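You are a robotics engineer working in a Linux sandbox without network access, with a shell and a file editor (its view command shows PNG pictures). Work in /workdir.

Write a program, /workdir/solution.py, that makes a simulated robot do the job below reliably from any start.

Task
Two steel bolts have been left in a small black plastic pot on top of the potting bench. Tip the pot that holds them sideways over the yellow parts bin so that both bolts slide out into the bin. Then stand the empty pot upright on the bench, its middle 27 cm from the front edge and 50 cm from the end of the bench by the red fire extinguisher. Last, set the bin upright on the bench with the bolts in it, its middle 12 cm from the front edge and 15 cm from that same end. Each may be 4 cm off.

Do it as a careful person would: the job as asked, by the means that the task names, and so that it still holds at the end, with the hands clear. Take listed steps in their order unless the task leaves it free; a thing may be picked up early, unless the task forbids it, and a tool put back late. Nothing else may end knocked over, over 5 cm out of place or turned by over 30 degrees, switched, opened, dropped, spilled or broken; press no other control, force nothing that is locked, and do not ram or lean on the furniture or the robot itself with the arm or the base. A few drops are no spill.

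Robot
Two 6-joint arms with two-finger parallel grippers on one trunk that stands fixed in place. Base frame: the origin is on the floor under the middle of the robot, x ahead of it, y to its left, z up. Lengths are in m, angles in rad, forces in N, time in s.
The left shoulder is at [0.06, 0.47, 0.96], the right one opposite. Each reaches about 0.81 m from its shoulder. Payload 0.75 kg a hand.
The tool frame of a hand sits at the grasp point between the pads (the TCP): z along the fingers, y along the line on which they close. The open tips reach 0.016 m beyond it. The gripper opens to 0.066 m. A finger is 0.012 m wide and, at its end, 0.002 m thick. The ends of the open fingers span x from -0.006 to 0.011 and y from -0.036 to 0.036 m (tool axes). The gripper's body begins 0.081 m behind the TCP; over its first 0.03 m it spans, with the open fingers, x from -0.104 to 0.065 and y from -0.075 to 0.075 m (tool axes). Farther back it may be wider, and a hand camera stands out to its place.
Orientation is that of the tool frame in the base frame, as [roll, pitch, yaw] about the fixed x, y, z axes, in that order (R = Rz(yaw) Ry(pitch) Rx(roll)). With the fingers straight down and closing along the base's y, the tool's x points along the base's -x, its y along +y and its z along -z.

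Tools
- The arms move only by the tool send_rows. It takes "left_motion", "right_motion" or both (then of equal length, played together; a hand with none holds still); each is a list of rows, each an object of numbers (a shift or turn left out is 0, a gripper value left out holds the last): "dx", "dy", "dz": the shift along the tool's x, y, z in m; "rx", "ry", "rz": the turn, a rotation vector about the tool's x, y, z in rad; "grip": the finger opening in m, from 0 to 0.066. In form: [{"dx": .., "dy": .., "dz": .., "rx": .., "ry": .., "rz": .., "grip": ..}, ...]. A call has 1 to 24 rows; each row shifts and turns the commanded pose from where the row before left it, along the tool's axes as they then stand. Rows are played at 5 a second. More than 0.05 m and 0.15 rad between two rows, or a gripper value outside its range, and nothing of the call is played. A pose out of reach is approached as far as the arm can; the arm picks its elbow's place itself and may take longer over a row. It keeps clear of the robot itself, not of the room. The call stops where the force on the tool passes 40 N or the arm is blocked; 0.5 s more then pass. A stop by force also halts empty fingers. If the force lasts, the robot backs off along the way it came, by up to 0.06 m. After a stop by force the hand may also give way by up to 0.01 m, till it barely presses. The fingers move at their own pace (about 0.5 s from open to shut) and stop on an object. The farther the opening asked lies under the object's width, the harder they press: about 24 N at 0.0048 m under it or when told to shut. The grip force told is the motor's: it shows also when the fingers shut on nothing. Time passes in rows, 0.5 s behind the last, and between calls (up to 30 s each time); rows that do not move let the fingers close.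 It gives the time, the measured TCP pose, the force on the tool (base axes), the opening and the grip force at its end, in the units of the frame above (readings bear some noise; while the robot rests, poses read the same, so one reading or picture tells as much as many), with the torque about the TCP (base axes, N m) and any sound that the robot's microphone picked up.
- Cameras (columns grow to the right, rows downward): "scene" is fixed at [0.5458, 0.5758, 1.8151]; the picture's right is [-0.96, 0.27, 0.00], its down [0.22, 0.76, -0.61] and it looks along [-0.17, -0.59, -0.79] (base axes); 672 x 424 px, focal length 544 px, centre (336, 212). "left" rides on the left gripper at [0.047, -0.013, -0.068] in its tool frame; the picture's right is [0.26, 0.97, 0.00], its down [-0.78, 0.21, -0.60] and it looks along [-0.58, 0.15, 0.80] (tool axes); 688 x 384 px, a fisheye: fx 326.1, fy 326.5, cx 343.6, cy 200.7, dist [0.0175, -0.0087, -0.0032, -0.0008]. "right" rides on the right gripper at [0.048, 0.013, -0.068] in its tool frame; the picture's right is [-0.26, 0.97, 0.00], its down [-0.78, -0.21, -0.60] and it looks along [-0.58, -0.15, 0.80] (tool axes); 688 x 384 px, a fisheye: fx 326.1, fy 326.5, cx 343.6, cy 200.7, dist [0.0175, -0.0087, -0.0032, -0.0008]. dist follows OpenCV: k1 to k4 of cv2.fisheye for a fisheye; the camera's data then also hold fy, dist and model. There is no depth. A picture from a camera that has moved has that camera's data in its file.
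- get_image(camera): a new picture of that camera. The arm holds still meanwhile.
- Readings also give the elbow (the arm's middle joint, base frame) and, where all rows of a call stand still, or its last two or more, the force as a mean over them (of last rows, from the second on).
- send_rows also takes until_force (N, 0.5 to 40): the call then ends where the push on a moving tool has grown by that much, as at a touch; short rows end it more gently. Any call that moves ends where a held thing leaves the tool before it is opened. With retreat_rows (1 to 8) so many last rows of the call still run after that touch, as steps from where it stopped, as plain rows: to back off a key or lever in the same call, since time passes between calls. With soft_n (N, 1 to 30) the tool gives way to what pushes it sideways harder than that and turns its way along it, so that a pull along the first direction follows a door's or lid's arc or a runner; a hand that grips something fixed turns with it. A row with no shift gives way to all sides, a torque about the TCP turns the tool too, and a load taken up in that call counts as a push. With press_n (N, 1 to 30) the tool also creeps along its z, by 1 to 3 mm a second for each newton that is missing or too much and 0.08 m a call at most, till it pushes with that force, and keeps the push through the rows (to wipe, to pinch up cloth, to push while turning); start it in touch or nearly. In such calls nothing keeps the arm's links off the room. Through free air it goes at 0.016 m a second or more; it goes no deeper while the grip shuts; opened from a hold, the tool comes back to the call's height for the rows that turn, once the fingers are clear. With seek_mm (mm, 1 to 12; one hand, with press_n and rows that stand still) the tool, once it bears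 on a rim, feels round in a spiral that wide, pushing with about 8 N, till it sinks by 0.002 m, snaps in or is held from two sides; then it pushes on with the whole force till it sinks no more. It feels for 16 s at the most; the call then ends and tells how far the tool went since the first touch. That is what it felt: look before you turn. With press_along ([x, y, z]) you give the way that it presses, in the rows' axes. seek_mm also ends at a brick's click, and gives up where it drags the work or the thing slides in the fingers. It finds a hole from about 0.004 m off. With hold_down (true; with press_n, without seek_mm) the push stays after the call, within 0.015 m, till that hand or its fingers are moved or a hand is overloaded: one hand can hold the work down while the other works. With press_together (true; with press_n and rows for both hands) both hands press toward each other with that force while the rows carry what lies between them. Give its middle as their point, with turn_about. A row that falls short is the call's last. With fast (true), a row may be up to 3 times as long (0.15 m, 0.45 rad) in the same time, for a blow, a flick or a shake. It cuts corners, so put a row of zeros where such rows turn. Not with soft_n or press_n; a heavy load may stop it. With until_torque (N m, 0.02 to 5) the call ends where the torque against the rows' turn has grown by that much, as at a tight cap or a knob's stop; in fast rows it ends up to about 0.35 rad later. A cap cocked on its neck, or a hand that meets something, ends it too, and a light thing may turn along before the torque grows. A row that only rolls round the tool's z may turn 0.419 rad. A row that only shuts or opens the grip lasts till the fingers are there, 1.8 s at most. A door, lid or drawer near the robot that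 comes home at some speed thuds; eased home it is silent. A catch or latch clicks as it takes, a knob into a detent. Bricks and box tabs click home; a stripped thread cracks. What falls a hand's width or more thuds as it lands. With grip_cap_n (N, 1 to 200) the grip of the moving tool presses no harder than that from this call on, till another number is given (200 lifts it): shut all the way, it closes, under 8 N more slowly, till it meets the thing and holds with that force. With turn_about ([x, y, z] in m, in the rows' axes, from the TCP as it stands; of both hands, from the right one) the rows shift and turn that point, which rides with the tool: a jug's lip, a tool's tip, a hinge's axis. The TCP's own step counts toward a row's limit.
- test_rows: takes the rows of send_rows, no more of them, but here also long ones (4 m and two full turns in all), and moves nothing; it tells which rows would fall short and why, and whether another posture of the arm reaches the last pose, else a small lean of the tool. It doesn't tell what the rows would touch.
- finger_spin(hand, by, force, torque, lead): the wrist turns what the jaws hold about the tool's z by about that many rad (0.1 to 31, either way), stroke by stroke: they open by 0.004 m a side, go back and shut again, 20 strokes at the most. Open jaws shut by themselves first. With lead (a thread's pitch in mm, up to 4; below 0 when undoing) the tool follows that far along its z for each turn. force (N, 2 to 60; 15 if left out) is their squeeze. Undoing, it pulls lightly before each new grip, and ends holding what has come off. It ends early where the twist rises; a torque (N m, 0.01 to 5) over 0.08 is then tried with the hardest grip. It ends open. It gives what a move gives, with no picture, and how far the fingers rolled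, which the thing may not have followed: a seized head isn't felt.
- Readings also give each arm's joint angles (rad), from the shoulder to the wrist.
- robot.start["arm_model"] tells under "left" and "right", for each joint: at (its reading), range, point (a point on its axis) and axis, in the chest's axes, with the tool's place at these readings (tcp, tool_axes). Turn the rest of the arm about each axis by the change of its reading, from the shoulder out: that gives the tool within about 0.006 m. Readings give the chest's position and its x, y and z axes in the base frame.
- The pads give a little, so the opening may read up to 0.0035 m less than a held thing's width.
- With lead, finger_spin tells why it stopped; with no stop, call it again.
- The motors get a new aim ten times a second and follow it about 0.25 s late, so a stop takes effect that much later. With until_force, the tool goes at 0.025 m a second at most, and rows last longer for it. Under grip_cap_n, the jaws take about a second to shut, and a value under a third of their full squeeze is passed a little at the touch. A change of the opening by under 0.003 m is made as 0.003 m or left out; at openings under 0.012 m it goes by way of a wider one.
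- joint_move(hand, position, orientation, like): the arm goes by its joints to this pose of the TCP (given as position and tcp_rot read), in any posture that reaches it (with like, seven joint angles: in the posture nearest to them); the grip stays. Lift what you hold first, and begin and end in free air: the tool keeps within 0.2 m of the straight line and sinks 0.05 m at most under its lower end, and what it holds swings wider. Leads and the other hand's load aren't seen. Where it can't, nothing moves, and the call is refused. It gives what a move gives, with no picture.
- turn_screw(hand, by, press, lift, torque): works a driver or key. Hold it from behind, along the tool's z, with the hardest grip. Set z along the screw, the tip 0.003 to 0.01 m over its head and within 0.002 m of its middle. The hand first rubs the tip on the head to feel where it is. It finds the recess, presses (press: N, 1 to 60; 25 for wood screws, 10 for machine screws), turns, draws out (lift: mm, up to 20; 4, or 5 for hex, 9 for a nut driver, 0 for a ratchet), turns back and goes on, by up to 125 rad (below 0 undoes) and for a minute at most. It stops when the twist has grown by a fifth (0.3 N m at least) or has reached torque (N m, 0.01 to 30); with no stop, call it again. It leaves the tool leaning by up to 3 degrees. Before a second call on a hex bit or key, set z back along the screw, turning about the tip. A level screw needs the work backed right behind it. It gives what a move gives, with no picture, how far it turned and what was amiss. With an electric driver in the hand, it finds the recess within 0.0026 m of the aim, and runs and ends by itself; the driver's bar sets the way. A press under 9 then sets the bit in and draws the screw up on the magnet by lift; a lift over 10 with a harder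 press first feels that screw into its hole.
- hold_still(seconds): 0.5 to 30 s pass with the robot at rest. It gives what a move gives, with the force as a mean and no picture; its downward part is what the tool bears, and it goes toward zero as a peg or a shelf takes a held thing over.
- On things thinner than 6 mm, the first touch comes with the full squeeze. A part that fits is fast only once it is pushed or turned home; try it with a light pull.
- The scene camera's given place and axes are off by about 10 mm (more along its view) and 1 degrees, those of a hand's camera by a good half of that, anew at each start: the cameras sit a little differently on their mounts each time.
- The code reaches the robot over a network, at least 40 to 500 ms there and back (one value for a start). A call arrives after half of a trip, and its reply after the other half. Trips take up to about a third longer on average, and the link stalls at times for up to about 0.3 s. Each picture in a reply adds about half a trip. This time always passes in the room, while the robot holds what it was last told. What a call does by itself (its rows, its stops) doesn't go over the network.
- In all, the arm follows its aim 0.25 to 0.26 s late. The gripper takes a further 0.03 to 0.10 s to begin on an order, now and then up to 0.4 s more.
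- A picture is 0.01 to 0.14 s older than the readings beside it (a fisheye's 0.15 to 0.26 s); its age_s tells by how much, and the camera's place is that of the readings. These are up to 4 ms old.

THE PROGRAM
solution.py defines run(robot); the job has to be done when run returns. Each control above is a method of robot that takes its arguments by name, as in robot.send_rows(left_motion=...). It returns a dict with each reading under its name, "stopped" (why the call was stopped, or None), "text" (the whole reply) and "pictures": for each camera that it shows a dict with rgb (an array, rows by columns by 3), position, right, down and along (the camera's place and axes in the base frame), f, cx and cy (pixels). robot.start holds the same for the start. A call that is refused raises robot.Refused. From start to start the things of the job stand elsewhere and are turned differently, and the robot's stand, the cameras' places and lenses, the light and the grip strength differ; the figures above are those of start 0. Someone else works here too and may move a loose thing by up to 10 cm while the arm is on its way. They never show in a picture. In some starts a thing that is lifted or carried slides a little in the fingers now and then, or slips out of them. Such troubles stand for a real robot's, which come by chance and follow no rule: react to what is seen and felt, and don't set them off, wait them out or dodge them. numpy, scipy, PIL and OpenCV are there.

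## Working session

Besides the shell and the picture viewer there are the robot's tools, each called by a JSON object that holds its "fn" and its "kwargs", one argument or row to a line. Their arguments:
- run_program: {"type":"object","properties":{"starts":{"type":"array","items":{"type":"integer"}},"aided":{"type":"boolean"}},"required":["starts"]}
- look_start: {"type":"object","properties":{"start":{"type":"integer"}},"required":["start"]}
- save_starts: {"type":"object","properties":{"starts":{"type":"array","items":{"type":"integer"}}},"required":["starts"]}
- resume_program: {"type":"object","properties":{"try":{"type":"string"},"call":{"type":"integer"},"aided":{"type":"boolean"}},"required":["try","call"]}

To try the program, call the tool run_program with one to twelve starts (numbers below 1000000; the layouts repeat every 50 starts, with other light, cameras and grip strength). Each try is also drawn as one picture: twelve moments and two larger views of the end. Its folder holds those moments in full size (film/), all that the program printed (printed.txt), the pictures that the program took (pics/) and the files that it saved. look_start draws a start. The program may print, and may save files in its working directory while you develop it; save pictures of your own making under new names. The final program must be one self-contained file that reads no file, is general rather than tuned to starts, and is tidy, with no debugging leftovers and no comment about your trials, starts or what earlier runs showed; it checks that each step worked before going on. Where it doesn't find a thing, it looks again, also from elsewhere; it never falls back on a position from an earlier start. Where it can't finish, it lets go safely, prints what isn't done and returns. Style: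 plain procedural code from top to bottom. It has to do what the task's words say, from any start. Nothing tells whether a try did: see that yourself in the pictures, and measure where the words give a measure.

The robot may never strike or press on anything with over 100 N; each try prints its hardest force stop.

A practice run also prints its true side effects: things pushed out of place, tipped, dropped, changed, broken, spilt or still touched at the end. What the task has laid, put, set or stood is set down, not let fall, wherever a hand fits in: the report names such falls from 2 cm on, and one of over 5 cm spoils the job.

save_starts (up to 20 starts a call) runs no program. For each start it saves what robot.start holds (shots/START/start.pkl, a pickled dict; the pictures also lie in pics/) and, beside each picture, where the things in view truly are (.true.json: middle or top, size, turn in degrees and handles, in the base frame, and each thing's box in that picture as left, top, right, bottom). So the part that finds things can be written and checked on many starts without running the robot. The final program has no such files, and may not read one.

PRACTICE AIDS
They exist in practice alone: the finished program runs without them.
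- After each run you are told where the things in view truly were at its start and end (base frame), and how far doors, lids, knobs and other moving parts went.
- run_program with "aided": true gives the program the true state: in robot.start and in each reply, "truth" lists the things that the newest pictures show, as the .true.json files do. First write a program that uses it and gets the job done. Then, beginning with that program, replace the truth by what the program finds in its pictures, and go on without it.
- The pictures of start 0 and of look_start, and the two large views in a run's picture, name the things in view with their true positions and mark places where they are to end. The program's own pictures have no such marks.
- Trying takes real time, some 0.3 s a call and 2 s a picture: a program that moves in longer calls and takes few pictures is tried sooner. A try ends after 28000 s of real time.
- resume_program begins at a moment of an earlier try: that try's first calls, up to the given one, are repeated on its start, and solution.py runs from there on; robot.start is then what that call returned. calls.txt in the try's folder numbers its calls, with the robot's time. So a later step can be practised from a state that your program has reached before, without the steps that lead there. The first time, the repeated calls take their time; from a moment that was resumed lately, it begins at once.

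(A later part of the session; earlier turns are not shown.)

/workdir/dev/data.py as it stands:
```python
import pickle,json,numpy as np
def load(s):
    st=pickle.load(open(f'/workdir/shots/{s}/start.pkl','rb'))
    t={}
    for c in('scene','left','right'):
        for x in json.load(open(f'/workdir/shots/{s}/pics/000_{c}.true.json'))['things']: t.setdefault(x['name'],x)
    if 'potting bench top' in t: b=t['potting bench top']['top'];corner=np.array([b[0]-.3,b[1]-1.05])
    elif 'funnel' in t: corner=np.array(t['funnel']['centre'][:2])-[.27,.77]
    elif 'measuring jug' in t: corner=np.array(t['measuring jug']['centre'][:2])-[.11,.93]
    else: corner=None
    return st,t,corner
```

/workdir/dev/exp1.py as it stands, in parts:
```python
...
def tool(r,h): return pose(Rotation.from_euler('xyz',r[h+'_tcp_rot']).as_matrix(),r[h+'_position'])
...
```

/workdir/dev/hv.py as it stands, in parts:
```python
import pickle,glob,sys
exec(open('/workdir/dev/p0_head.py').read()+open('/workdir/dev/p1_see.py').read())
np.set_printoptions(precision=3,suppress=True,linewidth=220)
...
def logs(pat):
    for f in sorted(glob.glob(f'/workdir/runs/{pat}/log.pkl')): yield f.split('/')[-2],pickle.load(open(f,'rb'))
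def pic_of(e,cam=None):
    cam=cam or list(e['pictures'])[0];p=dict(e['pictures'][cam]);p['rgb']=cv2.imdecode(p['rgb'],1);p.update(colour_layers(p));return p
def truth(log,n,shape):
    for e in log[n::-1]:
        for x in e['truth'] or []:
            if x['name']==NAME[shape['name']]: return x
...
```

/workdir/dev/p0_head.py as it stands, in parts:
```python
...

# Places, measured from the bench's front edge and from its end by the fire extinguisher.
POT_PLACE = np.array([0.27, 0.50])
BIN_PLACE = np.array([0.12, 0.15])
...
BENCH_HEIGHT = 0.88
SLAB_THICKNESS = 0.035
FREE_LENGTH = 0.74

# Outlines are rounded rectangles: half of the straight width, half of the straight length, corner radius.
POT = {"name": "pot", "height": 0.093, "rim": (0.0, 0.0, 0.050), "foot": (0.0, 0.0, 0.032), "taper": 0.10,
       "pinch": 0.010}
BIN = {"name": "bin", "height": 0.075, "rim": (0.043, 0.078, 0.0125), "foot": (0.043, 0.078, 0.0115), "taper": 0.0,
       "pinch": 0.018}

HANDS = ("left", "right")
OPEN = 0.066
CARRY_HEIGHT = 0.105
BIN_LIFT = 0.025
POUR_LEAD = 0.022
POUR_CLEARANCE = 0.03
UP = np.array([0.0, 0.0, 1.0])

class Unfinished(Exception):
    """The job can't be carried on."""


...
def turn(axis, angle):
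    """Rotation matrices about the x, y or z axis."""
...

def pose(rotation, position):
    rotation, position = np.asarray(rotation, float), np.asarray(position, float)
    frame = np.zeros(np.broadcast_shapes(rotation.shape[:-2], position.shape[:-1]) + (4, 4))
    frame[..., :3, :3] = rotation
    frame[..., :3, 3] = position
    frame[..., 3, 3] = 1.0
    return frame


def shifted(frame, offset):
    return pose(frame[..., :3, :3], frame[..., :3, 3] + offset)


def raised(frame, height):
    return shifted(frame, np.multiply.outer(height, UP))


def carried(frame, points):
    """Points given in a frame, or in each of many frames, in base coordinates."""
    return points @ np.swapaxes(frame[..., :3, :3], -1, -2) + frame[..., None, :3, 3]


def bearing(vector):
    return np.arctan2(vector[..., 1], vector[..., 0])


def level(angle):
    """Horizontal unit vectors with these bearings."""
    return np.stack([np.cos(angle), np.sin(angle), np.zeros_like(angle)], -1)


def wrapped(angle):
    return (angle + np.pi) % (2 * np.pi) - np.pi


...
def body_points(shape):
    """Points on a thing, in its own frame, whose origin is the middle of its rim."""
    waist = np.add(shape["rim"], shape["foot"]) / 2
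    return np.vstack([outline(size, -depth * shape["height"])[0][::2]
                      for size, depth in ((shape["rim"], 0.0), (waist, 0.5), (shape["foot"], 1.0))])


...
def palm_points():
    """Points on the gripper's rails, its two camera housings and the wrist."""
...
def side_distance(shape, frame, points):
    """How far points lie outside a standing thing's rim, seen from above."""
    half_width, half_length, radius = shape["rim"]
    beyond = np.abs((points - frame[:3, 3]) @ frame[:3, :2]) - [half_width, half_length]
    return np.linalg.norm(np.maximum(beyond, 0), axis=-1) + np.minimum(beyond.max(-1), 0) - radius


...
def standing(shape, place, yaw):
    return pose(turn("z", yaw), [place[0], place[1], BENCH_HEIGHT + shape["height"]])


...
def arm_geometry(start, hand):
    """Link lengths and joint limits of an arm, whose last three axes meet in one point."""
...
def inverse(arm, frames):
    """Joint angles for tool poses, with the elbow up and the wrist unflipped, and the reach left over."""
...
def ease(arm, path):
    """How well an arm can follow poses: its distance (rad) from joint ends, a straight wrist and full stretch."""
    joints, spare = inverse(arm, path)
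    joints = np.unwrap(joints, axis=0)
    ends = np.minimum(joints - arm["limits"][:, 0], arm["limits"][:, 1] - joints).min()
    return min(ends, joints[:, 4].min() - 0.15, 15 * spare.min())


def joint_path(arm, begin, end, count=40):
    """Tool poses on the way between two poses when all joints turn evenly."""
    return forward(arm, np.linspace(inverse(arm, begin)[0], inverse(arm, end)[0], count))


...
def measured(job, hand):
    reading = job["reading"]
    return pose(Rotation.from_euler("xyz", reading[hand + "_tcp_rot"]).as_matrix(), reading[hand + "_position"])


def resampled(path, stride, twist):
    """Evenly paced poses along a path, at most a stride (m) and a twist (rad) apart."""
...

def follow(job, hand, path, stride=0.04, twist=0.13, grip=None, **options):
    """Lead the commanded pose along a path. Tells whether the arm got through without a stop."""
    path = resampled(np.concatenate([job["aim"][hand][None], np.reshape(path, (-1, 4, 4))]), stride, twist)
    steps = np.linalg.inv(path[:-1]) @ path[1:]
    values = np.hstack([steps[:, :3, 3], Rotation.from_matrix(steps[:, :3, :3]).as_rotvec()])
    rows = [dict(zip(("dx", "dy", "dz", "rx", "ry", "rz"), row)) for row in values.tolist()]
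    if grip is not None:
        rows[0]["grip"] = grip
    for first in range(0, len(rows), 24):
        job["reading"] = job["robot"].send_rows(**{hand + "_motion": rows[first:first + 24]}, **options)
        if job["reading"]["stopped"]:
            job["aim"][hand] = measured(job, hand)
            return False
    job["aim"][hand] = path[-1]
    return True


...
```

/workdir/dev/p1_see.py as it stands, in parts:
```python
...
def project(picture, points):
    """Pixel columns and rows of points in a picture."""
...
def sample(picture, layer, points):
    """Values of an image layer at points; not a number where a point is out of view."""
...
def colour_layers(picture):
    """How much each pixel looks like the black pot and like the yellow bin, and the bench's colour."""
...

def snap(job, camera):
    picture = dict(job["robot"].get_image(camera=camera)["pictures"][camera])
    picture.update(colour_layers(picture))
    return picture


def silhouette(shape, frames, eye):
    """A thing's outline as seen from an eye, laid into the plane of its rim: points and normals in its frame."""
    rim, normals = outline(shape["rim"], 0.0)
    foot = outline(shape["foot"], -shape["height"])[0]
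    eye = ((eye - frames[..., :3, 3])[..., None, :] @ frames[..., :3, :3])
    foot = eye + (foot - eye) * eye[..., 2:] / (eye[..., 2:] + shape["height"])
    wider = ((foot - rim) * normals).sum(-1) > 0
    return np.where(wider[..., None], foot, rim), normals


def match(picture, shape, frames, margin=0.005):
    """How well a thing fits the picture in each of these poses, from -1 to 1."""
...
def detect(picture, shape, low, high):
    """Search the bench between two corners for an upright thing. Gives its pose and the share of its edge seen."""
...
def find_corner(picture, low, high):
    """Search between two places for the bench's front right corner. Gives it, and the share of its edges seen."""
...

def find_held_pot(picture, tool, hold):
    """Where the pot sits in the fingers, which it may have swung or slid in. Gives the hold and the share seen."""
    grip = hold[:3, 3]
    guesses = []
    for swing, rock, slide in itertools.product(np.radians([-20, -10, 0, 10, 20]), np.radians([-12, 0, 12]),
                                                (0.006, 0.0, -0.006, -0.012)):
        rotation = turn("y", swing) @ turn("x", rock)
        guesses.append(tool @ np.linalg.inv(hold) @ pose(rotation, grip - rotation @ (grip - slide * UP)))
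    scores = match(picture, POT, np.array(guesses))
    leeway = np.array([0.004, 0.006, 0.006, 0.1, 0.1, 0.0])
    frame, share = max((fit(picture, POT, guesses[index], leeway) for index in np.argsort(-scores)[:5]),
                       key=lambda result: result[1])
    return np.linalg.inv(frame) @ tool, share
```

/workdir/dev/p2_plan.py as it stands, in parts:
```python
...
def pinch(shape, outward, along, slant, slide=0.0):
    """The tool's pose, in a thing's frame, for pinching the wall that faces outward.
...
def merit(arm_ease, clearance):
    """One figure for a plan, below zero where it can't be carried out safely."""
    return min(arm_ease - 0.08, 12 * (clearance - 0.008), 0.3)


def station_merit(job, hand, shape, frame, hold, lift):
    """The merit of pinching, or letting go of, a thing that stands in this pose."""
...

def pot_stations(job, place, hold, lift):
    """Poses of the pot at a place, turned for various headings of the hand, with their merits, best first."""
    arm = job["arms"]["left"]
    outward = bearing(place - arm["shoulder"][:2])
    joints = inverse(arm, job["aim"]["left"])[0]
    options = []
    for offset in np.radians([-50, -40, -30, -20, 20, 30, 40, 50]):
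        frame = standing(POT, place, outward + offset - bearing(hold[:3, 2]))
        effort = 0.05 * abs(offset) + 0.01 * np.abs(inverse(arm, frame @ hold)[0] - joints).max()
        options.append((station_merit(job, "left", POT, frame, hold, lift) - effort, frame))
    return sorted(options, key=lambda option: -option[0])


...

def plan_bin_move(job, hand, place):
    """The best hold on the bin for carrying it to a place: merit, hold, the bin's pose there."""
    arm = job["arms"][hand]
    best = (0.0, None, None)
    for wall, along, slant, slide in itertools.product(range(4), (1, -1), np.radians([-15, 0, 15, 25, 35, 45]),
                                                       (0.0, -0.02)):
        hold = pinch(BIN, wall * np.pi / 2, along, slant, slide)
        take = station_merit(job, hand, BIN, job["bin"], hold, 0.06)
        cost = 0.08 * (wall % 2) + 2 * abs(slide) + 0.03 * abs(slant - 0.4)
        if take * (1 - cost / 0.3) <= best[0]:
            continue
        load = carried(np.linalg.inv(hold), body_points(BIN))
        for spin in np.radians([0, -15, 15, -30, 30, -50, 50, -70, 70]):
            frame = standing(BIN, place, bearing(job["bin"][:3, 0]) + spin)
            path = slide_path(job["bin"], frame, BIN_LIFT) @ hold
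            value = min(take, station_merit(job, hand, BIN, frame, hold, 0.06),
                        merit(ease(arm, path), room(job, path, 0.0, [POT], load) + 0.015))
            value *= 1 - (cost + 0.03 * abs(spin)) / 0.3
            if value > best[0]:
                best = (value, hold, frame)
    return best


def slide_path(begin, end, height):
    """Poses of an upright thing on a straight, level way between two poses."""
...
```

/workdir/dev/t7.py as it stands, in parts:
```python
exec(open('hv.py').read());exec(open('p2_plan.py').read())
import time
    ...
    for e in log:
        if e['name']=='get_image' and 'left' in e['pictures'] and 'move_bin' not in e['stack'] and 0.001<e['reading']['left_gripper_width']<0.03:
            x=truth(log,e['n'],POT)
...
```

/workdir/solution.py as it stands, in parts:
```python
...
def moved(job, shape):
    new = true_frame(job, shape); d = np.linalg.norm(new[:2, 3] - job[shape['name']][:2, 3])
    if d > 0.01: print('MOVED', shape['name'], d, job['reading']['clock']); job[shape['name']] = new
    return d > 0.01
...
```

View /tmp/r.png

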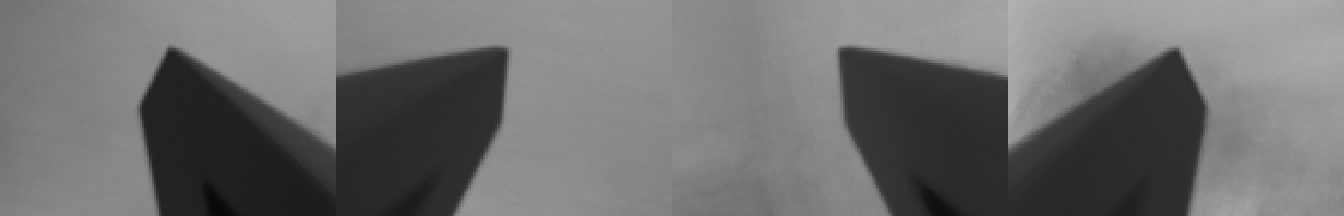

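```bash
cd /workdir/dev && cat > t9.py <<'E'
exec(open('hv.py').read())
from data import *
st=load(0)[0];p=st['pictures']['left'];T=measured({'reading':st},'left')
# pixel targets in the left camera (mean with the mirrored right camera)
B={1:np.array([453.5,169.2]),-1:np.array([239.5,114.7])}
C={1:B[1]+[-12.5,24.5],-1:B[-1]+[-2.5,30]}
ua={1:32,-1:169.5};ud={1:80,-1:118}
def pts(q,s): 
    b=np.array([q[0],s*q[1],0.016]);c=np.array([q[2],s*0.033,0.016])
    return np.array([b+[q[3],s*q[4],-0.015],b,c,c+[q[5],0,-0.015]])
def f(q):
    r=[]
    for s in(1,-1):
        P=np.array(project(p,carried(T,pts(q,s)))).T
        r+=list(P[1]-B[s])+list(P[2]-C[s])+[wrapped(bearing(P[0]-P[1])-np.radians(ua[s]))*50,wrapped(bearing(P[3]-P[2])-np.radians(ud[s]))*50]
    return r
o=least_squares(f,[.008,.034,-.004,.002,.006,-.002],x_scale=0.001);print(o.x.round(4),np.round(o.fun,1));print(pts(o.x,1).round(4).tolist())
E
python t9.py
```

```text
[ 0.007  0.033 -0.002  0.003  0.005 -0.003] [-0.8 -2.2 -0.8 -1.9 -0.  -1.8 -1.5  1.4 -2.   1.   0.  -3.1]
[[0.011, 0.0384, 0.001], [0.0075, 0.033, 0.016], [-0.0022, 0.033, 0.016], [-0.0049, 0.033, 0.001]]
```

```bash
cd /workdir/dev && python - <<'E'
s=open('p0_head.py').read()
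s=s.replace('''HANDS = (''','''# The outline of an open fingertip as its hand's camera sees it, in tool axes.
FINGERTIP = np.array([[0.0110, 0.0384, 0.001], [0.0075, 0.033, 0.016], [-0.0022, 0.033, 0.016], [-0.0049, 0.033, 0.001]])

HANDS = (''')
open('p0_head.py','w').write(s)
s=open('p1_see.py').read()
s=s.replace('''def snap(job, camera):''','''def mounting_error(picture, tool):
    """How far a hand's camera sits from its given place, in tool axes, judged by where the open fingertips show."""
    light = np.log(cv2.GaussianBlur(np.float32(picture["rgb"]).max(axis=-1), (0, 0), 1.0) + 10)
    edge = np.vstack([np.linspace(a, b, 6, endpoint=False) for a, b in zip(FINGERTIP, FINGERTIP[1:])])
    rings = [np.vstack([edge + step, (edge + step) * [1, -1, 1]]) for step in np.outer([1, -1], [0.001, -0.001, 0])]
    shifts = np.array(list(itertools.product(np.arange(-0.014, 0.0141, 0.001), repeat=3)))
    outside, inside = (sample(picture, light, carried(tool, ring) - (shifts @ tool[:3, :3].T)[:, None])
                       for ring in rings)
    scores = np.nan_to_num(np.clip(outside - inside, -0.6, 0.6)).mean(-1)
    return shifts[scores >= 0.97 * scores.max()].mean(0) if scores.max() > 0.4 else np.zeros(3)


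def snap(job, camera):''')
open('p1_see.py','w').write(s)
E
cat > t10.py <<'E'
exec(open('hv.py').read().replace("shifts[scores >= 0.97","(scores.max(),shifts[scores >= 0.97"));exec(open('p2_plan.py').read())
src=open('p1_see.py').read();exec(src.replace("    return shifts[scores >= 0.97","    global SC;SC=scores.max()\n    return shifts[scores >= 0.97"))
from data import *
import time
R=[]
for s in range(90):
    st=load(s)[0]
    for h in HANDS:
        t0=time.time();m=mounting_error(st['pictures'][h],measured({'reading':st},h));R.append(np.r_[m*1000,SC,time.time()-t0])
R=np.array(R);print(R.mean(0),R.std(0),R.min(0),R.max(0))
for run,log in list(logs('011*'))+list(logs('007*'))+list(logs('010*')):
    M=[]
    for e in log:
        if 'left' in e['pictures'] and e['reading']['left_gripper_width']>0.065 and len(M)<4:
            M.append(np.r_[mounting_error(pic_of(e,'left'),measured(e,'left'))*1000,SC])
    print(run,*[m.round(1) for m in M]);m=M[0][:3]/1000
    k=0
    for e in log:
        if e['name']=='get_image' and 'left' in e['pictures'] and 'move_bin' not in e['stack'] and 0.001<e['reading']['left_gripper_width']<0.03:
            x=truth(log,e['n'],POT)
            if x['tilt']>40 or k>1: continue
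            T=measured(e,'left');c=(np.linalg.inv(T)@np.r_[x['centre'],1])[:3];k+=1
            hs=[pinch(POT,0.,a,np.radians(45)) for a in(1,-1)];hold=min(hs,key=lambda h:np.linalg.norm(carried(np.linalg.inv(h),-.0465*UP[None])[0]-c))
            p=pic_of(e);p['position']=p['position']+T[:3,:3]@m;H,sh=find_held_pot(p,T,hold);F=T@np.linalg.inv(H)
            print('     ',e['n'],'w',e['reading']['left_gripper_width'],f'share {sh:.2f} tilt {x["tilt"]}','err',carried(F,-.0465*UP[None])[0]-x['centre'],'tcp',H[:3,3])
E
python t10.py
```

```text
[-1.104  0.002  0.17   0.55   0.326] [4.633 3.696 5.279 0.038 0.058] [-13.    -12.    -14.      0.354   0.243] [13.333  8.    11.     0.6    0.579]
011_start21 [ 3.   1.  -5.5  0.6] [1.  3.  1.  0.4] [0.  0.  0.  0.3] [0.  0.  0.  0.3]
      12 w 0.0077 share 0.73 tilt 2 err [-0.006 -0.008  0.   ] tcp [ 0.039  0.008 -0.011]
      14 w 0.0065 share 0.73 tilt 3 err [-0.005 -0.007  0.   ] tcp [ 0.039  0.008 -0.01 ]
011_start22 [-3.   7.   2.5  0.6] [-2.5  6.   2.5  0.6] [-3.   7.   2.5  0.6] [-3.   7.   2.5  0.6]
      38 w 0.0122 share 0.58 tilt 2 err [-0.005 -0.005 -0.001] tcp [ 0.04   0.009 -0.015]
      40 w 0.0088 share 0.54 tilt 4 err [-0.003 -0.005 -0.001] tcp [ 0.043  0.003 -0.014]
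011_start3 [  8.   -2.  -10.5   0.6] [  8.   -2.  -10.5   0.6] [  8.   -3.  -12.    0.5] [  8.   -2.7 -10.3   0.5]
      38 w 0.0104 share 0.75 tilt 3 err [ 0.002 -0.005  0.003] tcp [ 0.038  0.007 -0.013]
      40 w 0.0076 share 0.75 tilt 7 err [ 0.002 -0.003  0.003] tcp [ 0.041  0.002 -0.01 ]
011_start31 [-0.  -2.   5.   0.6] [-2.  -2.   3.5  0.6] [ 0.7 -1.  -0.7  0.4] [0.  0.  0.  0.4]
      38 w 0.0042 share 0.54 tilt 2 err [-0.008 -0.004 -0.013] tcp [0.044 0.003 0.001]
      40 w 0.0038 share 0.54 tilt 1 err [-0.007 -0.003 -0.016] tcp [0.044 0.006 0.003]
011_start34 [-8.   3.   5.   0.6] [-8.   3.   5.5  0.5] [0.  0.  0.  0.4] [0.  0.  0.  0.3]
      12 w 0.0026 share 0.50 tilt 5 err [ 0.001  0.014 -0.009] tcp [ 0.043  0.002 -0.002]
      14 w 0.0026 share 0.50 tilt 4 err [-0.     0.012 -0.01 ] tcp [ 0.043  0.001 -0.   ]
011_start45 [  4.   -2.  -13.5   0.6] [  2.5  -2.  -13.    0.5] [0.  0.  0.  0.3] [0.  0.  0.  0.3]
      36 w 0.0081 share 0.58 tilt 2 err [0.004 0.005 0.002] tcp [ 0.042 -0.005 -0.011]
      38 w 0.0075 share 0.54 tilt 2 err [0.003 0.004 0.002] tcp [ 0.042 -0.005 -0.01 ]
011_start6 [-0.   6.  -3.5  0.6] [-1.   6.  -4.   0.6] [-0.   5.  -6.   0.6] [-0.   6.  -4.5  0.6]
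      41 w 0.0163 share 0.56 tilt 4 err [-0.008 -0.015 -0.003] tcp [ 0.034  0.011 -0.014]
      43 w 0.0163 share 0.58 tilt 2 err [-0.008 -0.017 -0.   ] tcp [ 0.033  0.014 -0.019]
011_start8 [ 7.5 -3.  -6.5  0.6] [ 6.  -2.  -5.5  0.5] [0.  0.  0.  0.4] [0.  0.  0.  0.3]
      10 w 0.0064 share 0.52 tilt 2 err [-0.004 -0.001 -0.004] tcp [ 0.043  0.    -0.004]
      12 w 0.0056 share 0.52 tilt 2 err [-0.005 -0.002 -0.006] tcp [ 0.043  0.001 -0.001]
007_start1 [-8.4  1.   7.6  0.5] [-8.5  2.   7.   0.5] [0.  0.  0.  0.3] [0.  0.  0.  0.3]
      12 w 0.0139 share 0.48 tilt 9 err [ 0.002  0.004 -0.001] tcp [ 0.037 -0.009 -0.017]
      14 w 0.007 share 0.58 tilt 20 err [ 0.     0.003 -0.   ] tcp [ 0.042  0.003 -0.017]
007_start2 [-8.   3.   8.5  0.6] [-9.   3.5  8.5  0.6] [0.  0.  0.  0.4] [0.  0.  0.  0.4]
      12 w 0.0094 share 0.44 tilt 17 err [ 0.001 -0.004  0.002] tcp [ 0.039 -0.007 -0.028]
      14 w 0.007 share 0.50 tilt 17 err [-0.005 -0.013 -0.003] tcp [ 0.047 -0.002 -0.02 ]
010_start43 [-2.   0.3 -4.3  0.6] [-2.8 -0.3 -4.8  0.5] [0.  0.  0.  0.3] [0.  0.  0.  0.3]
      9 w 0.0087 share 0.58 tilt 6 err [-0.003  0.003 -0.006] tcp [ 0.043 -0.001 -0.009]
      20 w 0.009 share 0.52 tilt 5 err [-0.001  0.003 -0.007] tcp [ 0.04  -0.008 -0.014]
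```

```bash
cd /workdir/dev && python - <<'E'
s=open('p0_head.py').read()
s=s.replace('"pinch": 0.010}','"pinch": 0.011}')
s=s.replace('''class Unfinished(Exception):
    """The job can't be carried on."""
''','''class Setback(Exception):
    """A step went wrong and has to be begun again."""


class Unfinished(Exception):
    """The job can't be carried on."""
''')
s=s.replace('CARRY_HEIGHT = 0.105\n','HOVER = 0.12\nCARRY_HEIGHT = 0.105\n')
i=s.index('def follow(')
s=s[:i]+'''def follow(job, hand, path, stride=0.04, twist=0.13, grip=None):
    """Lead the commanded pose along a path."""
    path = resampled(np.concatenate([job["aim"][hand][None], np.reshape(path, (-1, 4, 4))]), stride, twist)
    steps = np.linalg.inv(path[:-1]) @ path[1:]
    values = np.hstack([steps[:, :3, 3], Rotation.from_matrix(steps[:, :3, :3]).as_rotvec()])
    rows = [dict(zip(("dx", "dy", "dz", "rx", "ry", "rz"), row)) for row in values.tolist()]
    if grip is not None:
        rows[0]["grip"] = grip
    for first in range(0, len(rows), 24):
        job["reading"] = job["robot"].send_rows(**{hand + "_motion": rows[first:first + 24]})
        if job["reading"]["stopped"]:
            job["aim"][hand] = measured(job, hand)
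            raise Setback(job["reading"]["stopped"])
    job["aim"][hand] = path[-1]
    if job["load"] and job["load"]["hand"] == hand and not pinching(job, hand):
        raise Setback(f"the {job['load']['shape']['name']} has slipped from the fingers")


def pinching(job, hand):
    return 0.001 < job["reading"][hand + "_gripper_width"] < 0.025


def set_grip(job, hand, opening):
    follow(job, hand, job["aim"][hand], grip=opening)


def rise(job, hand, height, **options):
    """Draw the hand straight up to a height above the bench, unless it is there already."""
    lack = BENCH_HEIGHT + height - job["aim"][hand][2, 3]
    if lack > 0.001:
        follow(job, hand, raised(job["aim"][hand], lack), **options)


def travel(job, hand, target):
    """Take the open hand to a pose above the things, without dipping on the way."""
    rise(job, hand, 0.17)
    path = joint_path(job["arms"][hand], job["aim"][hand], target)
    path[:, 2, 3] = np.maximum(path[:, 2, 3], min(path[0, 2, 3], target[2, 3]))
    follow(job, hand, path[1:], grip=OPEN)


def park(job, hands):
    """Take hands to their resting poses in front of the shoulders, out of the cameras' and each other's way."""
    for hand in hands:
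        home = pose(turn("y", np.pi), job["arms"][hand]["shoulder"] + [0.24, 0.0, 0.2])
        if np.abs(job["aim"][hand] - home).max() > 0.03:
            travel(job, hand, home)


def call_up(job, hand, target):
    park(job, [other for other in HANDS if other != hand])
    travel(job, hand, target)


def home_in(job, hand, target, tolerance, rounds=2):
    """Make up for the arm's sag and friction by aiming past the target. Gives the aim's offset from the target."""
    for _ in range(rounds):
        miss = target[:3, 3] - measured(job, hand)[:3, 3]
        aim = shifted(job["aim"][hand], miss)
        if np.linalg.norm(miss) < tolerance or np.linalg.norm(aim[:3, 3] - target[:3, 3]) > 0.05:
            break
        follow(job, hand, aim, stride=0.01)
    return job["aim"][hand][:3, 3] - target[:3, 3]


'''
open('p0_head.py','w').write(s)

s=open('p1_see.py').read()
i=s.index('def mounting_error');j=s.index('def silhouette')
s=s[:i]+'''def camera_pose(picture):
    return pose(np.stack([picture[axis] for axis in ("right", "down", "along")], 1), picture["position"])


def mounting_error(picture):
    """How clearly the open fingertips show, and how far they say the camera sits from its given place (tool axes)."""
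    tool = picture["tool"]
    light = np.log(cv2.GaussianBlur(np.float32(picture["rgb"]).max(axis=-1), (0, 0), 1.0) + 10)
    edge = np.vstack([np.linspace(a, b, 6, endpoint=False) for a, b in zip(FINGERTIP, FINGERTIP[1:])])
    rings = [np.vstack([edge + step, (edge + step) * [1, -1, 1]]) for step in np.outer([1, -1], [0.001, -0.001, 0])]
    shifts = np.array(list(itertools.product(np.linspace(-0.016, 0.016, 33), repeat=3)))
    outside, inside = (sample(picture, light, carried(tool, ring) - (shifts @ tool[:3, :3].T)[:, None])
                       for ring in rings)
    scores = np.nan_to_num(np.clip(outside - inside, -0.6, 0.6)).mean(-1)
    return scores.max(), shifts[scores >= scores.max() - 0.018].mean(0)


def snap(job, camera):
    """A new picture with its colour layers. A hand's camera is placed by the clearest sight of its fingertips."""
    picture = dict(job["robot"].get_image(camera=camera)["pictures"][camera])
    if camera in HANDS:
        picture["tool"] = camera_pose(picture) @ np.linalg.inv(job["lens"][camera])
        if job["mount"][camera][0] < 0.55 and job["reading"][camera + "_gripper_width"] > OPEN - 0.002:
            job["mount"][camera] = max(job["mount"][camera], mounting_error(picture), key=lambda error: error[0])
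        picture["position"] = picture["position"] + picture["tool"][:3, :3] @ job["mount"][camera][1]
    picture.update(colour_layers(picture))
    return picture


'''+s[j:]
s=s.replace('def find_held_pot(picture, tool, hold):','def find_held_pot(picture, hold):').replace('''    grip = hold[:3, 3]
''','''    tool, grip = picture["tool"], hold[:3, 3]
''')
s+='''def glint(picture, frame):
    """How much bright detail shows on the pot's black floor, as bolts give it."""
    x, y = np.meshgrid(*2 * [np.arange(-0.045, 0.0451, 0.0015)])
    floor = np.stack([x, y, np.full_like(x, 0.012 - POT["height"])], -1)
    grey = np.nan_to_num(sample(picture, picture["rgb"].mean(-1), carried(frame, floor.reshape(-1, 3)).reshape(floor.shape)))
    detail = cv2.morphologyEx(grey, cv2.MORPH_TOPHAT, np.ones((11, 11), np.uint8))
    return np.percentile(detail[np.hypot(x, y) < 0.032], 97) / picture["wood"].mean()


'''
open('p1_see.py','w').write(s)

s=open('p2_plan.py').read()
i=s.index('def pot_stations');j=s.index('def plan_bin_move')
s=s[:i]+'''def lift_needed(job, path, hold):
    """How far each of these tool poses has to be raised for hand and pot to pass just above the bin and the bench."""
    points = carried(path, np.vstack([carried(np.linalg.inv(hold), body_points(POT)), palm_points()]))
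    aside = np.maximum(side_distance(BIN, job["bin"], points) - 0.025, 0)
    floor = np.maximum(job["bin"][2, 3] - 1.5 * aside, BENCH_HEIGHT)
    return (floor - points[..., 2]).max(axis=1) + POUR_CLEARANCE


def pot_transit(job, hold, begin, end):
    """Tool poses that carry the pot between two poses clear of the bin, or None if it would tip on the way."""
    path = joint_path(job["arms"]["left"], begin, end)
    upright = (path @ np.linalg.inv(hold))[:, 2, 2]
    if upright.min() < min(upright[0], upright[-1], 0.8) - 0.1:
        return None
    return raised(path, np.maximum(lift_needed(job, path, hold), 0))


def pot_stations(job, place, hold, begin=None):
    """Poses of the pot at a place, turned for various headings of the hand, with their merits, best first.

    With a tool pose to begin from, they have to be reached from it with the pot in hand.
    """
    outward = bearing(place - job["arms"]["left"]["shoulder"][:2])
    options = []
    for offset in np.radians([-50, -40, -30, -20, 20, 30, 40, 50]):
        frame = standing(POT, place, outward + offset - bearing(hold[:3, 2]))
        value = station_merit(job, "left", POT, frame, hold, CARRY_HEIGHT) - 0.05 * abs(offset)
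        if begin is not None and pot_transit(job, hold, begin, raised(frame @ hold, CARRY_HEIGHT)) is None:
            value = -1.0
        options.append((value, frame))
    return sorted(options, key=lambda option: -option[0])


def tipping_path(job, hold, lip_bearing, offset, slide, tilts):
    """Tool poses that tip the held pot over the bin, the bearings in which it pours, and its lip's heights.

    The hand keeps its heading, the lip stays just short of the spot where the bolts are to land, and
    everything passes a little above the bin's rim.
    """
    landing = job["bin"][:3, 3] + slide * job["bin"][:3, 1]
    tipped = turn("y", tilts) @ turn("z", -lip_bearing)
    heading = bearing(landing - job["arms"]["left"]["shoulder"]) + offset
    flow = heading - bearing(tipped @ hold[:3, 2])
    tipped = turn("z", flow) @ tipped
    path = pose(tipped, landing - POUR_LEAD * level(flow) - tipped @ (POT["rim"][2] * level(lip_bearing))) @ hold
    lift = lift_needed(job, path, hold)
    return raised(path, lift), flow, lift


def plan_tipping(job, hold, begin, last_tilt):
    """The best way from a lifted pose over the bin and through the tipping: merit, approach, tipping path."""
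    tilts = np.linspace(np.radians(65), last_tilt, 9)
    sliding = np.argmin(np.abs(tilts - np.radians(103)))
    along = np.sign(hold[1, 2])
    options = []
    for lip, offset, slide in itertools.product(np.radians([145, 160, 175, 190]),
                                                np.radians([-45, -35, -25, 25, 35, 45]), (0.0, -0.025, 0.025)):
        path, flow, lift = tipping_path(job, hold, along * lip, offset, slide, tilts)
        value = merit(ease(job["arms"]["left"], path), 1.0)
        lengthwise = abs(level(flow[sliding]) @ job["bin"][:3, 1])
        options.append((value + 0.1 * lengthwise - 3 * abs(slide) - 4 * lift[sliding], value, path))
    for _, value, path in sorted(options, key=lambda option: -option[0]):
        approach = pot_transit(job, hold, begin, path[0]) if value > 0 else None
        if approach is not None:
            return value, approach, path
    return -1.0, None, None


def plan_pot_move(job, place, last_tilt):
    """The best hold for lifting the pot, tipping it if a tilt is given, and standing it at a place.

    Gives the merit, the hold and the pose of the pot that goes with it.
    """
    best = (0.0, None, None)
    for along in (-1, 1):
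        hold = pinch(POT, 0.0, along, np.radians(45))
        for value, frame in pot_stations(job, job["pot"][:2, 3], hold):
            tool = raised(frame @ hold, CARRY_HEIGHT)
            if value > best[0] and last_tilt:
                tipping, _, path = plan_tipping(job, hold, tool, last_tilt)
                value, tool = min(value, tipping), path[0] if tipping > 0 else tool
            if value > best[0]:
                value = min(value, pot_stations(job, place, hold, tool)[0][0])
            if value > best[0]:
                best = (value, hold, frame)
    return best


'''+s[j:]
s+='''def pot_room(job, place):
    """The gap between the bin and the pot if it stood at a place."""
    return side_distance(BIN, job["bin"], np.append(place, 0.0)) - POT["rim"][2]


def outlook(job, place, last_tilt):
    """The merit of the rest of the job with the bin standing where it does."""
    later = plan_bin_move(dict(job, pot=standing(POT, place, 0.0)), "right", job["corner"] + BIN_PLACE)[0]
    return min(plan_pot_move(job, place, last_tilt)[0], later + 0.05, 5 * pot_room(job, place))


'''
open('p2_plan.py','w').write(s)
E
cat > p3_main.py <<'E'
# ---------------------------------------------------------------- finding the bench and the things

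def look_down(job, hands, spot, height, headings=np.arange(12) * np.pi / 6):
    """A picture from straight above a spot, by the first hand that reaches there; None if neither does."""
    for hand in hands:
        arm = job["arms"][hand]
        joints = inverse(arm, job["aim"][hand])[0]
        options = []
        for heading, slant in itertools.product(headings, np.radians([26, 42])):
            rotation = turn("z", heading) @ turn("y", -slant) @ turn("x", np.pi)
            tool = pose(rotation, np.append(spot, BENCH_HEIGHT + height) - rotation @ job["lens"][hand][:3, 3])
            value = min(ease(arm, tool[None]), 0.25)
            if value > 0.1:
                options.append((value - 0.3 * slant - 0.02 * np.abs(inverse(arm, tool)[0] - joints).max(), tool))
        if options:
            tool = max(options, key=lambda option: option[0])[1]
            call_up(job, hand, tool)
            return snap(job, hand)
    return None


def overview(job):
    """What the scene camera shows clearly with both arms out of the way: the bench's corner, the pot, the bin."""
    park(job, HANDS)
    picture = snap(job, "scene")
    found = {shape["name"]: detect(picture, shape, *SEARCH_AREA) for shape in (POT, BIN)}
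    found["corner"] = find_corner(picture, *CORNER_AREA)
    return {name: value for name, (value, share) in found.items() if share > 0.45}


def measure_corner(job):
    """Find the bench's front right corner with the right hand's camera."""
    low, high = np.array(CORNER_AREA)
    spots = [low + part * (high - low) for part in ([0.5, 0.5], [0.5, 0.8], [0.8, 0.4], [0.3, 0.3])]
    if "corner" in job["view"]:
        spots.insert(0, job["view"]["corner"])
    for spot in spots:
        for _ in range(3):
            picture = look_down(job, ["right"], spot + 0.02, 0.23, np.radians(np.arange(15, 76, 10)))
            corner, share = (None, 0.0) if picture is None else find_corner(picture, spot - 0.13, spot + 0.13)
            if share < 0.4:
                break
            if np.linalg.norm(corner - spot) < 0.035:
                job["corner"] = corner
                return
            spot = corner
    raise Unfinished("the bench's corner by the fire extinguisher wasn't found")


def measure_thing(job, shape):
    """Find the pot or the bin with a hand's camera: where it was last seen, or else anywhere on the bench."""
    name = shape["name"]
    spots = [known[name][:2, 3] for known in (job["view"], job) if name in known]
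    spots += [job["corner"] + [x, y] for x in (0.14, 0.3) for y in (0.55, 0.35, 0.15)]
    for spot in spots:
        for _ in range(3):
            hands = HANDS if spot[1] > -0.08 else HANDS[::-1]
            picture = look_down(job, hands, spot, 0.29)
            low = np.maximum(spot - 0.16, job["corner"])
            frame, share = (None, 0.0) if picture is None else detect(picture, shape, low, spot + 0.16)
            if share < 0.45:
                break
            if np.linalg.norm(frame[:2, 3] - spot) < 0.045:
                job[name] = standing(shape, frame[:2, 3], bearing(frame[:3, 0]))
                job["steel"][name] = glint(picture, frame) if shape is POT else 0.0
                return
            spot = frame[:2, 3]
    raise Unfinished(f"the {name} wasn't found standing on the bench")


def displacement(shape, first, second):
    """How far apart two poses of a standing thing are, counting a turn of the bin by its ends."""
    spin = wrapped(2 * (bearing(first[:3, 0]) - bearing(second[:3, 0]))) / 2
    return np.linalg.norm(first[:2, 3] - second[:2, 3]) + shape["rim"][1] * abs(spin)


def take_stock(job, handled):
    """Measure the things just handled and any others that have moved, till the scene camera shows all at rest."""
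    for _ in range(4):
        before, job["view"] = job["view"], overview(job)
        for shape in (BIN, POT):
            old, new = before.get(shape["name"]), job["view"].get(shape["name"])
            if shape not in handled and old is not None and (new is None or displacement(shape, old, new) > 0.012):
                handled = handled + [shape]
        if not handled:
            return
        for shape in handled:
            measure_thing(job, shape)
        handled = []


def goal(job, shape, place):
    """Where a thing is to stand: by the hands' measures, averaged with the scene camera's where it has one."""
    name, view = shape["name"], job["view"]
    if name in view and "corner" in view:
        difference = job[name][:2, 3] - job["corner"] - (view[name][:2, 3] - view["corner"])
        if np.linalg.norm(difference) < 0.05:
            return job["corner"] + place + difference / 2
    return job["corner"] + place


def misplacement(job, shape, place):
    return np.linalg.norm(job[shape["name"]][:2, 3] - goal(job, shape, place))


# ---------------------------------------------------------------- taking up and setting down

def sight(job, hand, shape, allowance):
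    """Correct the pose of the thing under the hand from the hand's picture."""
    name = shape["name"]
    old = job[name]
    frame, share = detect(snap(job, hand), shape, old[:2, 3] - 0.05, old[:2, 3] + 0.05)
    if share < 0.3 or displacement(shape, old, frame) > allowance:
        raise Setback(f"the {name} isn't where it was")
    spin = wrapped(2 * (bearing(frame[:3, 0]) - bearing(old[:3, 0]))) / 2 if shape is BIN else 0.0
    job[name] = standing(shape, frame[:2, 3], bearing(old[:3, 0]) + spin)
    job[name][2, 3] += np.clip(frame[2, 3] - job[name][2, 3], -0.018, 0.018)


def take(job, hand, shape, hold):
    """Come down on a thing's wall with open fingers, looking on the way, and pinch it."""
    name = shape["name"]
    call_up(job, hand, raised(job[name] @ hold, HOVER))
    offset = np.zeros(3)
    stages = ((0.055, 0.035), (0.0, 0.022), (0.0, 0.015)) if shape is POT else ((0.065, 0.04), (0.0, 0.03))
    for height, allowance in stages:
        sight(job, hand, shape, allowance)
        target = raised(job[name] @ hold, height)
        if height or np.linalg.norm(measured(job, hand)[:3, 3] - target[:3, 3]) > 0.003:
            follow(job, hand, shifted(target, offset), stride=0.02)
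            offset = home_in(job, hand, target, 0.006 if height else 0.003)
    job["load"] = {"hand": hand, "shape": shape, "hold": hold}
    set_grip(job, hand, 0.0)


def lift(job, hand, height):
    """Raise what the hand holds by a height. Gives how far the arm hangs below its aim."""
    target = raised(measured(job, hand), height)
    follow(job, hand, raised(job["aim"][hand], height + 0.015), stride=0.02)
    return max(home_in(job, hand, target, 0.008, 1)[2], 0.0)


def check_hold(job):
    """Measure how the pot sits in the fingers."""
    hold, share = find_held_pot(snap(job, "left"), job["load"]["hold"])
    if share > 0.3 and abs(np.linalg.norm(hold[:2, 3]) - POT["rim"][2]) < 0.022:
        job["load"]["hold"] = hold
    return job["load"]["hold"]


def release(job, hand):
    job["load"] = None
    set_grip(job, hand, 0.04)
    follow(job, hand, raised(job["aim"][hand], 0.07), stride=0.015)


def set_down(job, hand):
    """Lower what the hand holds till the bench bears it, and let go."""
    free_force = 15.0
    for _ in range(20):
        height = measured(job, hand)[2, 3]
        follow(job, hand, raised(job["aim"][hand], -0.008), stride=0.004)
        sunk, force = height - measured(job, hand)[2, 3], job["reading"][hand + "_contact_force"][2]
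        if sunk < 0.003 and force > free_force + 3:
            break
        if sunk > 0.005:
            free_force = force
    follow(job, hand, raised(job["aim"][hand], 0.008), stride=0.004)
    release(job, hand)


def stand_pot(job, place):
    """Carry the held pot to a place and stand it there upright."""
    hold = job["load"]["hold"]
    for last in (False, True):
        value, frame = pot_stations(job, place, hold, job["aim"]["left"])[0]
        if value <= -1:
            raise Setback("the pot can't be carried to its place")
        path = pot_transit(job, hold, job["aim"]["left"], raised(frame @ hold, CARRY_HEIGHT))
        follow(job, "left", raised(path, np.linspace(0, 0.01, len(path))), stride=0.035, twist=0.12)
        if not last:
            hold = check_hold(job)
    target = raised(frame @ hold, 0.03)
    follow(job, "left", target, stride=0.025)
    home_in(job, "left", target, 0.006)
    set_down(job, "left")


def let_go(job):
    """After a setback: stand down what a hand still holds, and free the fingers."""
    for attempt in range(3):
        try:
            load = job["load"]
            if load and not pinching(job, load["hand"]):
                release(job, load["hand"])
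            elif load and load["shape"] is POT and attempt < 2:
                places = [job["pot"][:2, 3], job["corner"] + POT_PLACE, job["corner"] + [0.12, 0.6]]
                stand_pot(job, max(places, key=lambda place: min(pot_room(job, place), 0.04)))
            elif load:
                set_down(job, load["hand"])
            park(job, HANDS)
            return
        except Setback as trouble:
            print("Setback:", trouble)


# ---------------------------------------------------------------- the steps of the job

def move_bin(job, hands, place):
    """Carry the bin, upright and just above the bench, to a place."""
    (value, hold, frame), hand = max(((plan_bin_move(job, hand, place), hand) for hand in hands),
                                     key=lambda option: option[0][0])
    if value <= 0:
        raise Unfinished("no hand can get a hold on the bin")
    take(job, hand, BIN, hold)
    frame[2, 3] = job["bin"][2, 3]
    sag = lift(job, hand, BIN_LIFT)
    follow(job, hand, slide_path(job["bin"], frame, BIN_LIFT + sag) @ hold, stride=0.025, twist=0.1)
    home_in(job, hand, raised(frame @ hold, BIN_LIFT), 0.006)
    set_down(job, hand)


def make_room(job, place, last_tilt):
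    """Move the bin to the middle of the bench if it is out of reach for tipping, or in the pot's way."""
    best = (outlook(job, place, last_tilt), None, None)
    if best[0] > 0.15:
        return
    for hand, y in itertools.product(HANDS, (-0.06, -0.03, 0.0, 0.03)):
        middle = np.array([job["corner"][0] + 0.115, y])
        value, _, frame = plan_bin_move(job, hand, middle)
        if value > 0:
            value = min(value + 0.1, outlook(dict(job, bin=frame), place, last_tilt)) - 0.03
            best = max(best, (value, hand, middle), key=lambda option: option[0])
    if best[1]:
        move_bin(job, [best[1]], best[2])
        take_stock(job, [BIN])


def check_bin_stays(job):
    """Make sure from the scene camera that the bin, which the pot hides from the hand, hasn't been moved."""
    before = job["view"].get("bin")
    if before is None:
        return
    picture = snap(job, "scene")
    frame, share = detect(picture, BIN, before[:2, 3] - 0.13, before[:2, 3] + 0.13)
    if share > 0.2 and displacement(BIN, before, frame) > 0.018 \
            and match(picture, BIN, frame) > match(picture, BIN, before) + 0.1:
        job["bin"] = standing(BIN, job["bin"][:2, 3] + frame[:2, 3] - before[:2, 3], bearing(frame[:3, 0]))
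        raise Setback("the bin has been moved")


def tip_pot(job, sag, last_tilt):
    """Bring the lifted pot over the bin, tip it slowly past the level and tip it back."""
    hold = check_hold(job)
    value, approach, path = plan_tipping(job, hold, raised(job["aim"]["left"], -sag), last_tilt)
    if value <= 0:
        raise Setback("the pot can't be tipped over the bin with this hold")
    check_bin_stays(job)
    follow(job, "left", raised(approach, sag), stride=0.035, twist=0.12)
    check_bin_stays(job)
    follow(job, "left", raised(path[:3], sag), twist=0.06)
    path = shifted(path, home_in(job, "left", path[2], 0.006))
    check_bin_stays(job)
    follow(job, "left", path[3:], twist=0.035)
    job["reading"] = job["robot"].hold_still(seconds=1.0)
    job["tips"] += 1
    follow(job, "left", path[::-1])


def move_pot(job, last_tilt):
    """Take the pot, tip it over the bin if a tilt is given, and stand it at its place."""
    make_room(job, goal(job, POT, POT_PLACE), last_tilt)
    place = goal(job, POT, POT_PLACE)
    value, hold, frame = plan_pot_move(job, place, last_tilt)
    if value <= 0 or pot_room(job, place) < 0.005:
        raise Unfinished("the left hand can't get the pot to where it has to go")
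    job["pot"] = frame
    take(job, "left", POT, hold)
    sag = lift(job, "left", CARRY_HEIGHT)
    if last_tilt:
        tip_pot(job, sag, last_tilt)
    stand_pot(job, place)


def steps_left(job, tolerance):
    """The steps of the job that the latest measures don't show as done, in their order."""
    done = {TIP: job["tips"] > 0 and job["steel"]["pot"] < 0.15,
            STAND: misplacement(job, POT, POT_PLACE) < tolerance,
            SET: misplacement(job, BIN, BIN_PLACE) < tolerance}
    return [step for step in done if not done[step]]


def do_step(job, step):
    """Try a step once, and measure what has come of it."""
    try:
        if step == SET:
            move_bin(job, HANDS[::-1], goal(job, BIN, BIN_PLACE))
        else:
            move_pot(job, np.radians(140 if job["tips"] else 125) if step == TIP else None)
        handled = {TIP: [POT, BIN], STAND: [POT], SET: [BIN]}[step]
    except Setback as trouble:
        print("Setback:", trouble)
        let_go(job)
        handled = [POT, BIN]
    take_stock(job, handled)


def run(robot):
    start = robot.start
    job = {"robot": robot, "reading": start, "load": None, "tips": 0, "steel": {},
           "arms": {hand: arm_geometry(start, hand) for hand in HANDS},
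           "mount": {hand: (0.42, np.zeros(3)) for hand in HANDS}}
    job["aim"] = {hand: measured(job, hand) for hand in HANDS}
    job["lens"] = {hand: np.linalg.inv(job["aim"][hand]) @ camera_pose(start["pictures"][hand]) for hand in HANDS}
    left = [TIP, STAND, SET]
    try:
        job["view"] = overview(job)
        measure_corner(job)
        take_stock(job, [BIN, POT])
        for attempt in range(10):
            left = steps_left(job, 0.02 if attempt < 6 else 0.03)
            if not left:
                break
            do_step(job, left[0])
        left = steps_left(job, 0.03)
    except (Setback, Unfinished, robot.Refused) as trouble:
        print("Giving up:", trouble)
    let_go(job)
    print("Not done: " + "; ".join(left) if left else "Done: the bolts are in the bin, pot and bin stand at their places.")
E
python - <<'E'
s=open('/workdir/dev/p0_head.py').read()
s=s.replace('''# Places, measured''','''TIP = "tip both bolts from the pot into the bin"
STAND = "stand the pot at its place"
SET = "set the bin at its place"

# Places, measured''')
s=s.replace('''FREE_LENGTH = 0.74
''','''FREE_LENGTH = 0.74

# The parts of the base frame's floor plan that are searched for the things and for the bench's corner.
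SEARCH_AREA = ((0.25, -0.42), (0.75, 0.55))
CORNER_AREA = ((0.17, -0.53), (0.47, -0.17))
''')
open('/workdir/dev/p0_head.py','w').write(s)
E
cat > dbg.py <<'E'


# ================= development wrapper =================
import pickle as _pk, sys as _sys, traceback as _tb
_real_run = run
_JOB = {}
_real_snap = snap
def snap(job, camera):
    p = _real_snap(job, camera); _JOB['job'] = job; e = job['robot'].log[-1]
    e['job'] = {k: _pk.loads(_pk.dumps(job[k])) for k in ('mount', 'lens', 'corner', 'pot', 'bin', 'load', 'view', 'steel') if k in job}
    return p
class _Spy:
    def __init__(s, robot):
        s._r = robot; s.start = robot.start; s.Refused = robot.Refused; s.log = []; s.last = robot.start; s.n = 0; s.seen = {}
        s.note('start', {}, robot.start)
    def note(s, name, kw, r):
        if 'clock' in r: s.last = r
        stack = [f.name for f in _tb.extract_stack()[:-2] if f.filename.endswith('solution.py')][2:]
        e = dict(n=s.n, name=name, stack=stack, kw={k: (len(v) if isinstance(v, list) and k.endswith('motion') else v) for k, v in kw.items()},
                 reading={k: v for k, v in s.last.items() if k not in ('pictures', 'truth', 'arm_model')}, truth=r.get('truth'), pictures={})
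        if 'job' in _JOB: e['aim'] = dict(_JOB['job']['aim'])
        for c, p in r.get('pictures', {}).items():
            e['pictures'][c] = dict(p, rgb=cv2.imencode('.png', p['rgb'])[1])
        s.log.append(e); s.n += 1
        if name != 'get_image':
            odd = r.get('stopped') or (r.get('heard') if 'tip_pot' not in stack else None)
            if odd: print(f'  [{s.n-1} t={s.last["clock"]}]', '>'.join(stack[-4:]), odd[:70])
    def __getattr__(s, name):
        def call(**kw):
            r = getattr(s._r, name)(**kw); s.note(name, kw, r); return r
        return call
def run(robot):
    np.set_printoptions(precision=3, suppress=True, linewidth=200)
    spy = _Spy(robot)
    try: _real_run(spy)
    finally:
        _pk.dump(spy.log, open('log.pkl', 'wb')); j = _JOB['job']
        print('corner', j.get('corner'), 'tips', j['tips'], 'steel', {k: round(float(v), 2) for k, v in j['steel'].items()})
E
cat > build.sh <<'E'
cd /workdir/dev; cat p0_head.py p1_see.py p2_plan.py p3_main.py $1 > ../solution.py; python -c "exec(open('/workdir/solution.py').read())"
E
sh build.sh dbg.py; wc ../solution.py
```

```text
 1046  6196 49520 ../solution.py
```

{"fn": "run_program", "kwargs": {
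  "starts": [45,6],
  "aided": true
}}

```text
start 45: the program ran to its end; ended at 232 s after 139 calls; force stops 0; side effects: none; picture: runs/012_start45/film.png
truly, at the start (base frame, m): nursery pot middle [0.462, 0.119, 0.926], turned 0.0 degrees; parts bin middle [0.484, -0.134, 0.917], turned -102.0 degrees; medium hex bolt middle [0.461, 0.122, 0.893], turned 26.0 degrees; medium hex bolt middle [0.466, 0.127, 0.902], turned -24.0 degrees; potting bench top top [0.63, 0.67, 0.88], turned 0.0 degrees; measuring jug middle [0.44, 0.55, 0.952], turned -90.0 degrees; clay pot middle [0.43, 0.75, 0.927], turned 0.0 degrees; funnel middle [0.6, 0.39, 0.942], turned 0.0 degrees; plant food cap middle [0.72, 0.53, 1.038], turned -90.0 degrees
truly, at the end (base frame, m): nursery pot middle [0.592, 0.091, 0.927], turned 4.0 degrees; parts bin middle [0.436, -0.251, 0.917], turned -102.0 degrees; medium hex bolt middle [0.387, -0.277, 0.892], turned -12.0 degrees; medium hex bolt middle [0.5, -0.247, 0.89], turned 73.0 degrees; potting bench top top [0.63, 0.67, 0.88], turned 0.0 degrees; measuring jug middle [0.44, 0.55, 0.952], turned -90.0 degrees; clay pot middle [0.43, 0.75, 0.927], turned 0.0 degrees; funnel middle [0.6, 0.39, 0.942], turned 0.0 degrees; plant food cap middle [0.72, 0.53, 1.038], turned -90.0 degrees
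  [54 t=93.9] do_step>move_pot>lift>follow stopped in row 7 (left hand): the held thing left the tool; the comman
Setback: stopped in row 7 (left hand): the held thing left the tool; the commanded pose is now the measured one
Done: the bolts are in the bin, pot and bin stand at their places.
corner [ 0.318 -0.403] tips 1 steel {'bin': 0.0, 'pot': 0.05}

start 6: the program ran to its end; ended at 180 s after 107 calls; force stops 0; side effects: none; picture: runs/012_start6/film.png
truly, at the start (base frame, m): nursery pot middle [0.512, 0.312, 0.926], turned 0.0 degrees; parts bin middle [0.531, 0.139, 0.917], turned 35.0 degrees; medium hex bolt middle [0.511, 0.315, 0.893], turned 26.0 degrees; medium hex bolt middle [0.516, 0.32, 0.902], turned -24.0 degrees
truly, at the end (base frame, m): nursery pot middle [0.64, 0.212, 0.927], turned -23.0 degrees; parts bin middle [0.484, -0.147, 0.917], turned 22.0 degrees; medium hex bolt middle [0.534, -0.154, 0.89], turned 103.0 degrees; medium hex bolt middle [0.529, -0.195, 0.89], turned 26.0 degrees
Done: the bolts are in the bin, pot and bin stand at their places.
corner [ 0.369 -0.304] tips 1 steel {'bin': 0.0, 'pot': 0.05}
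```

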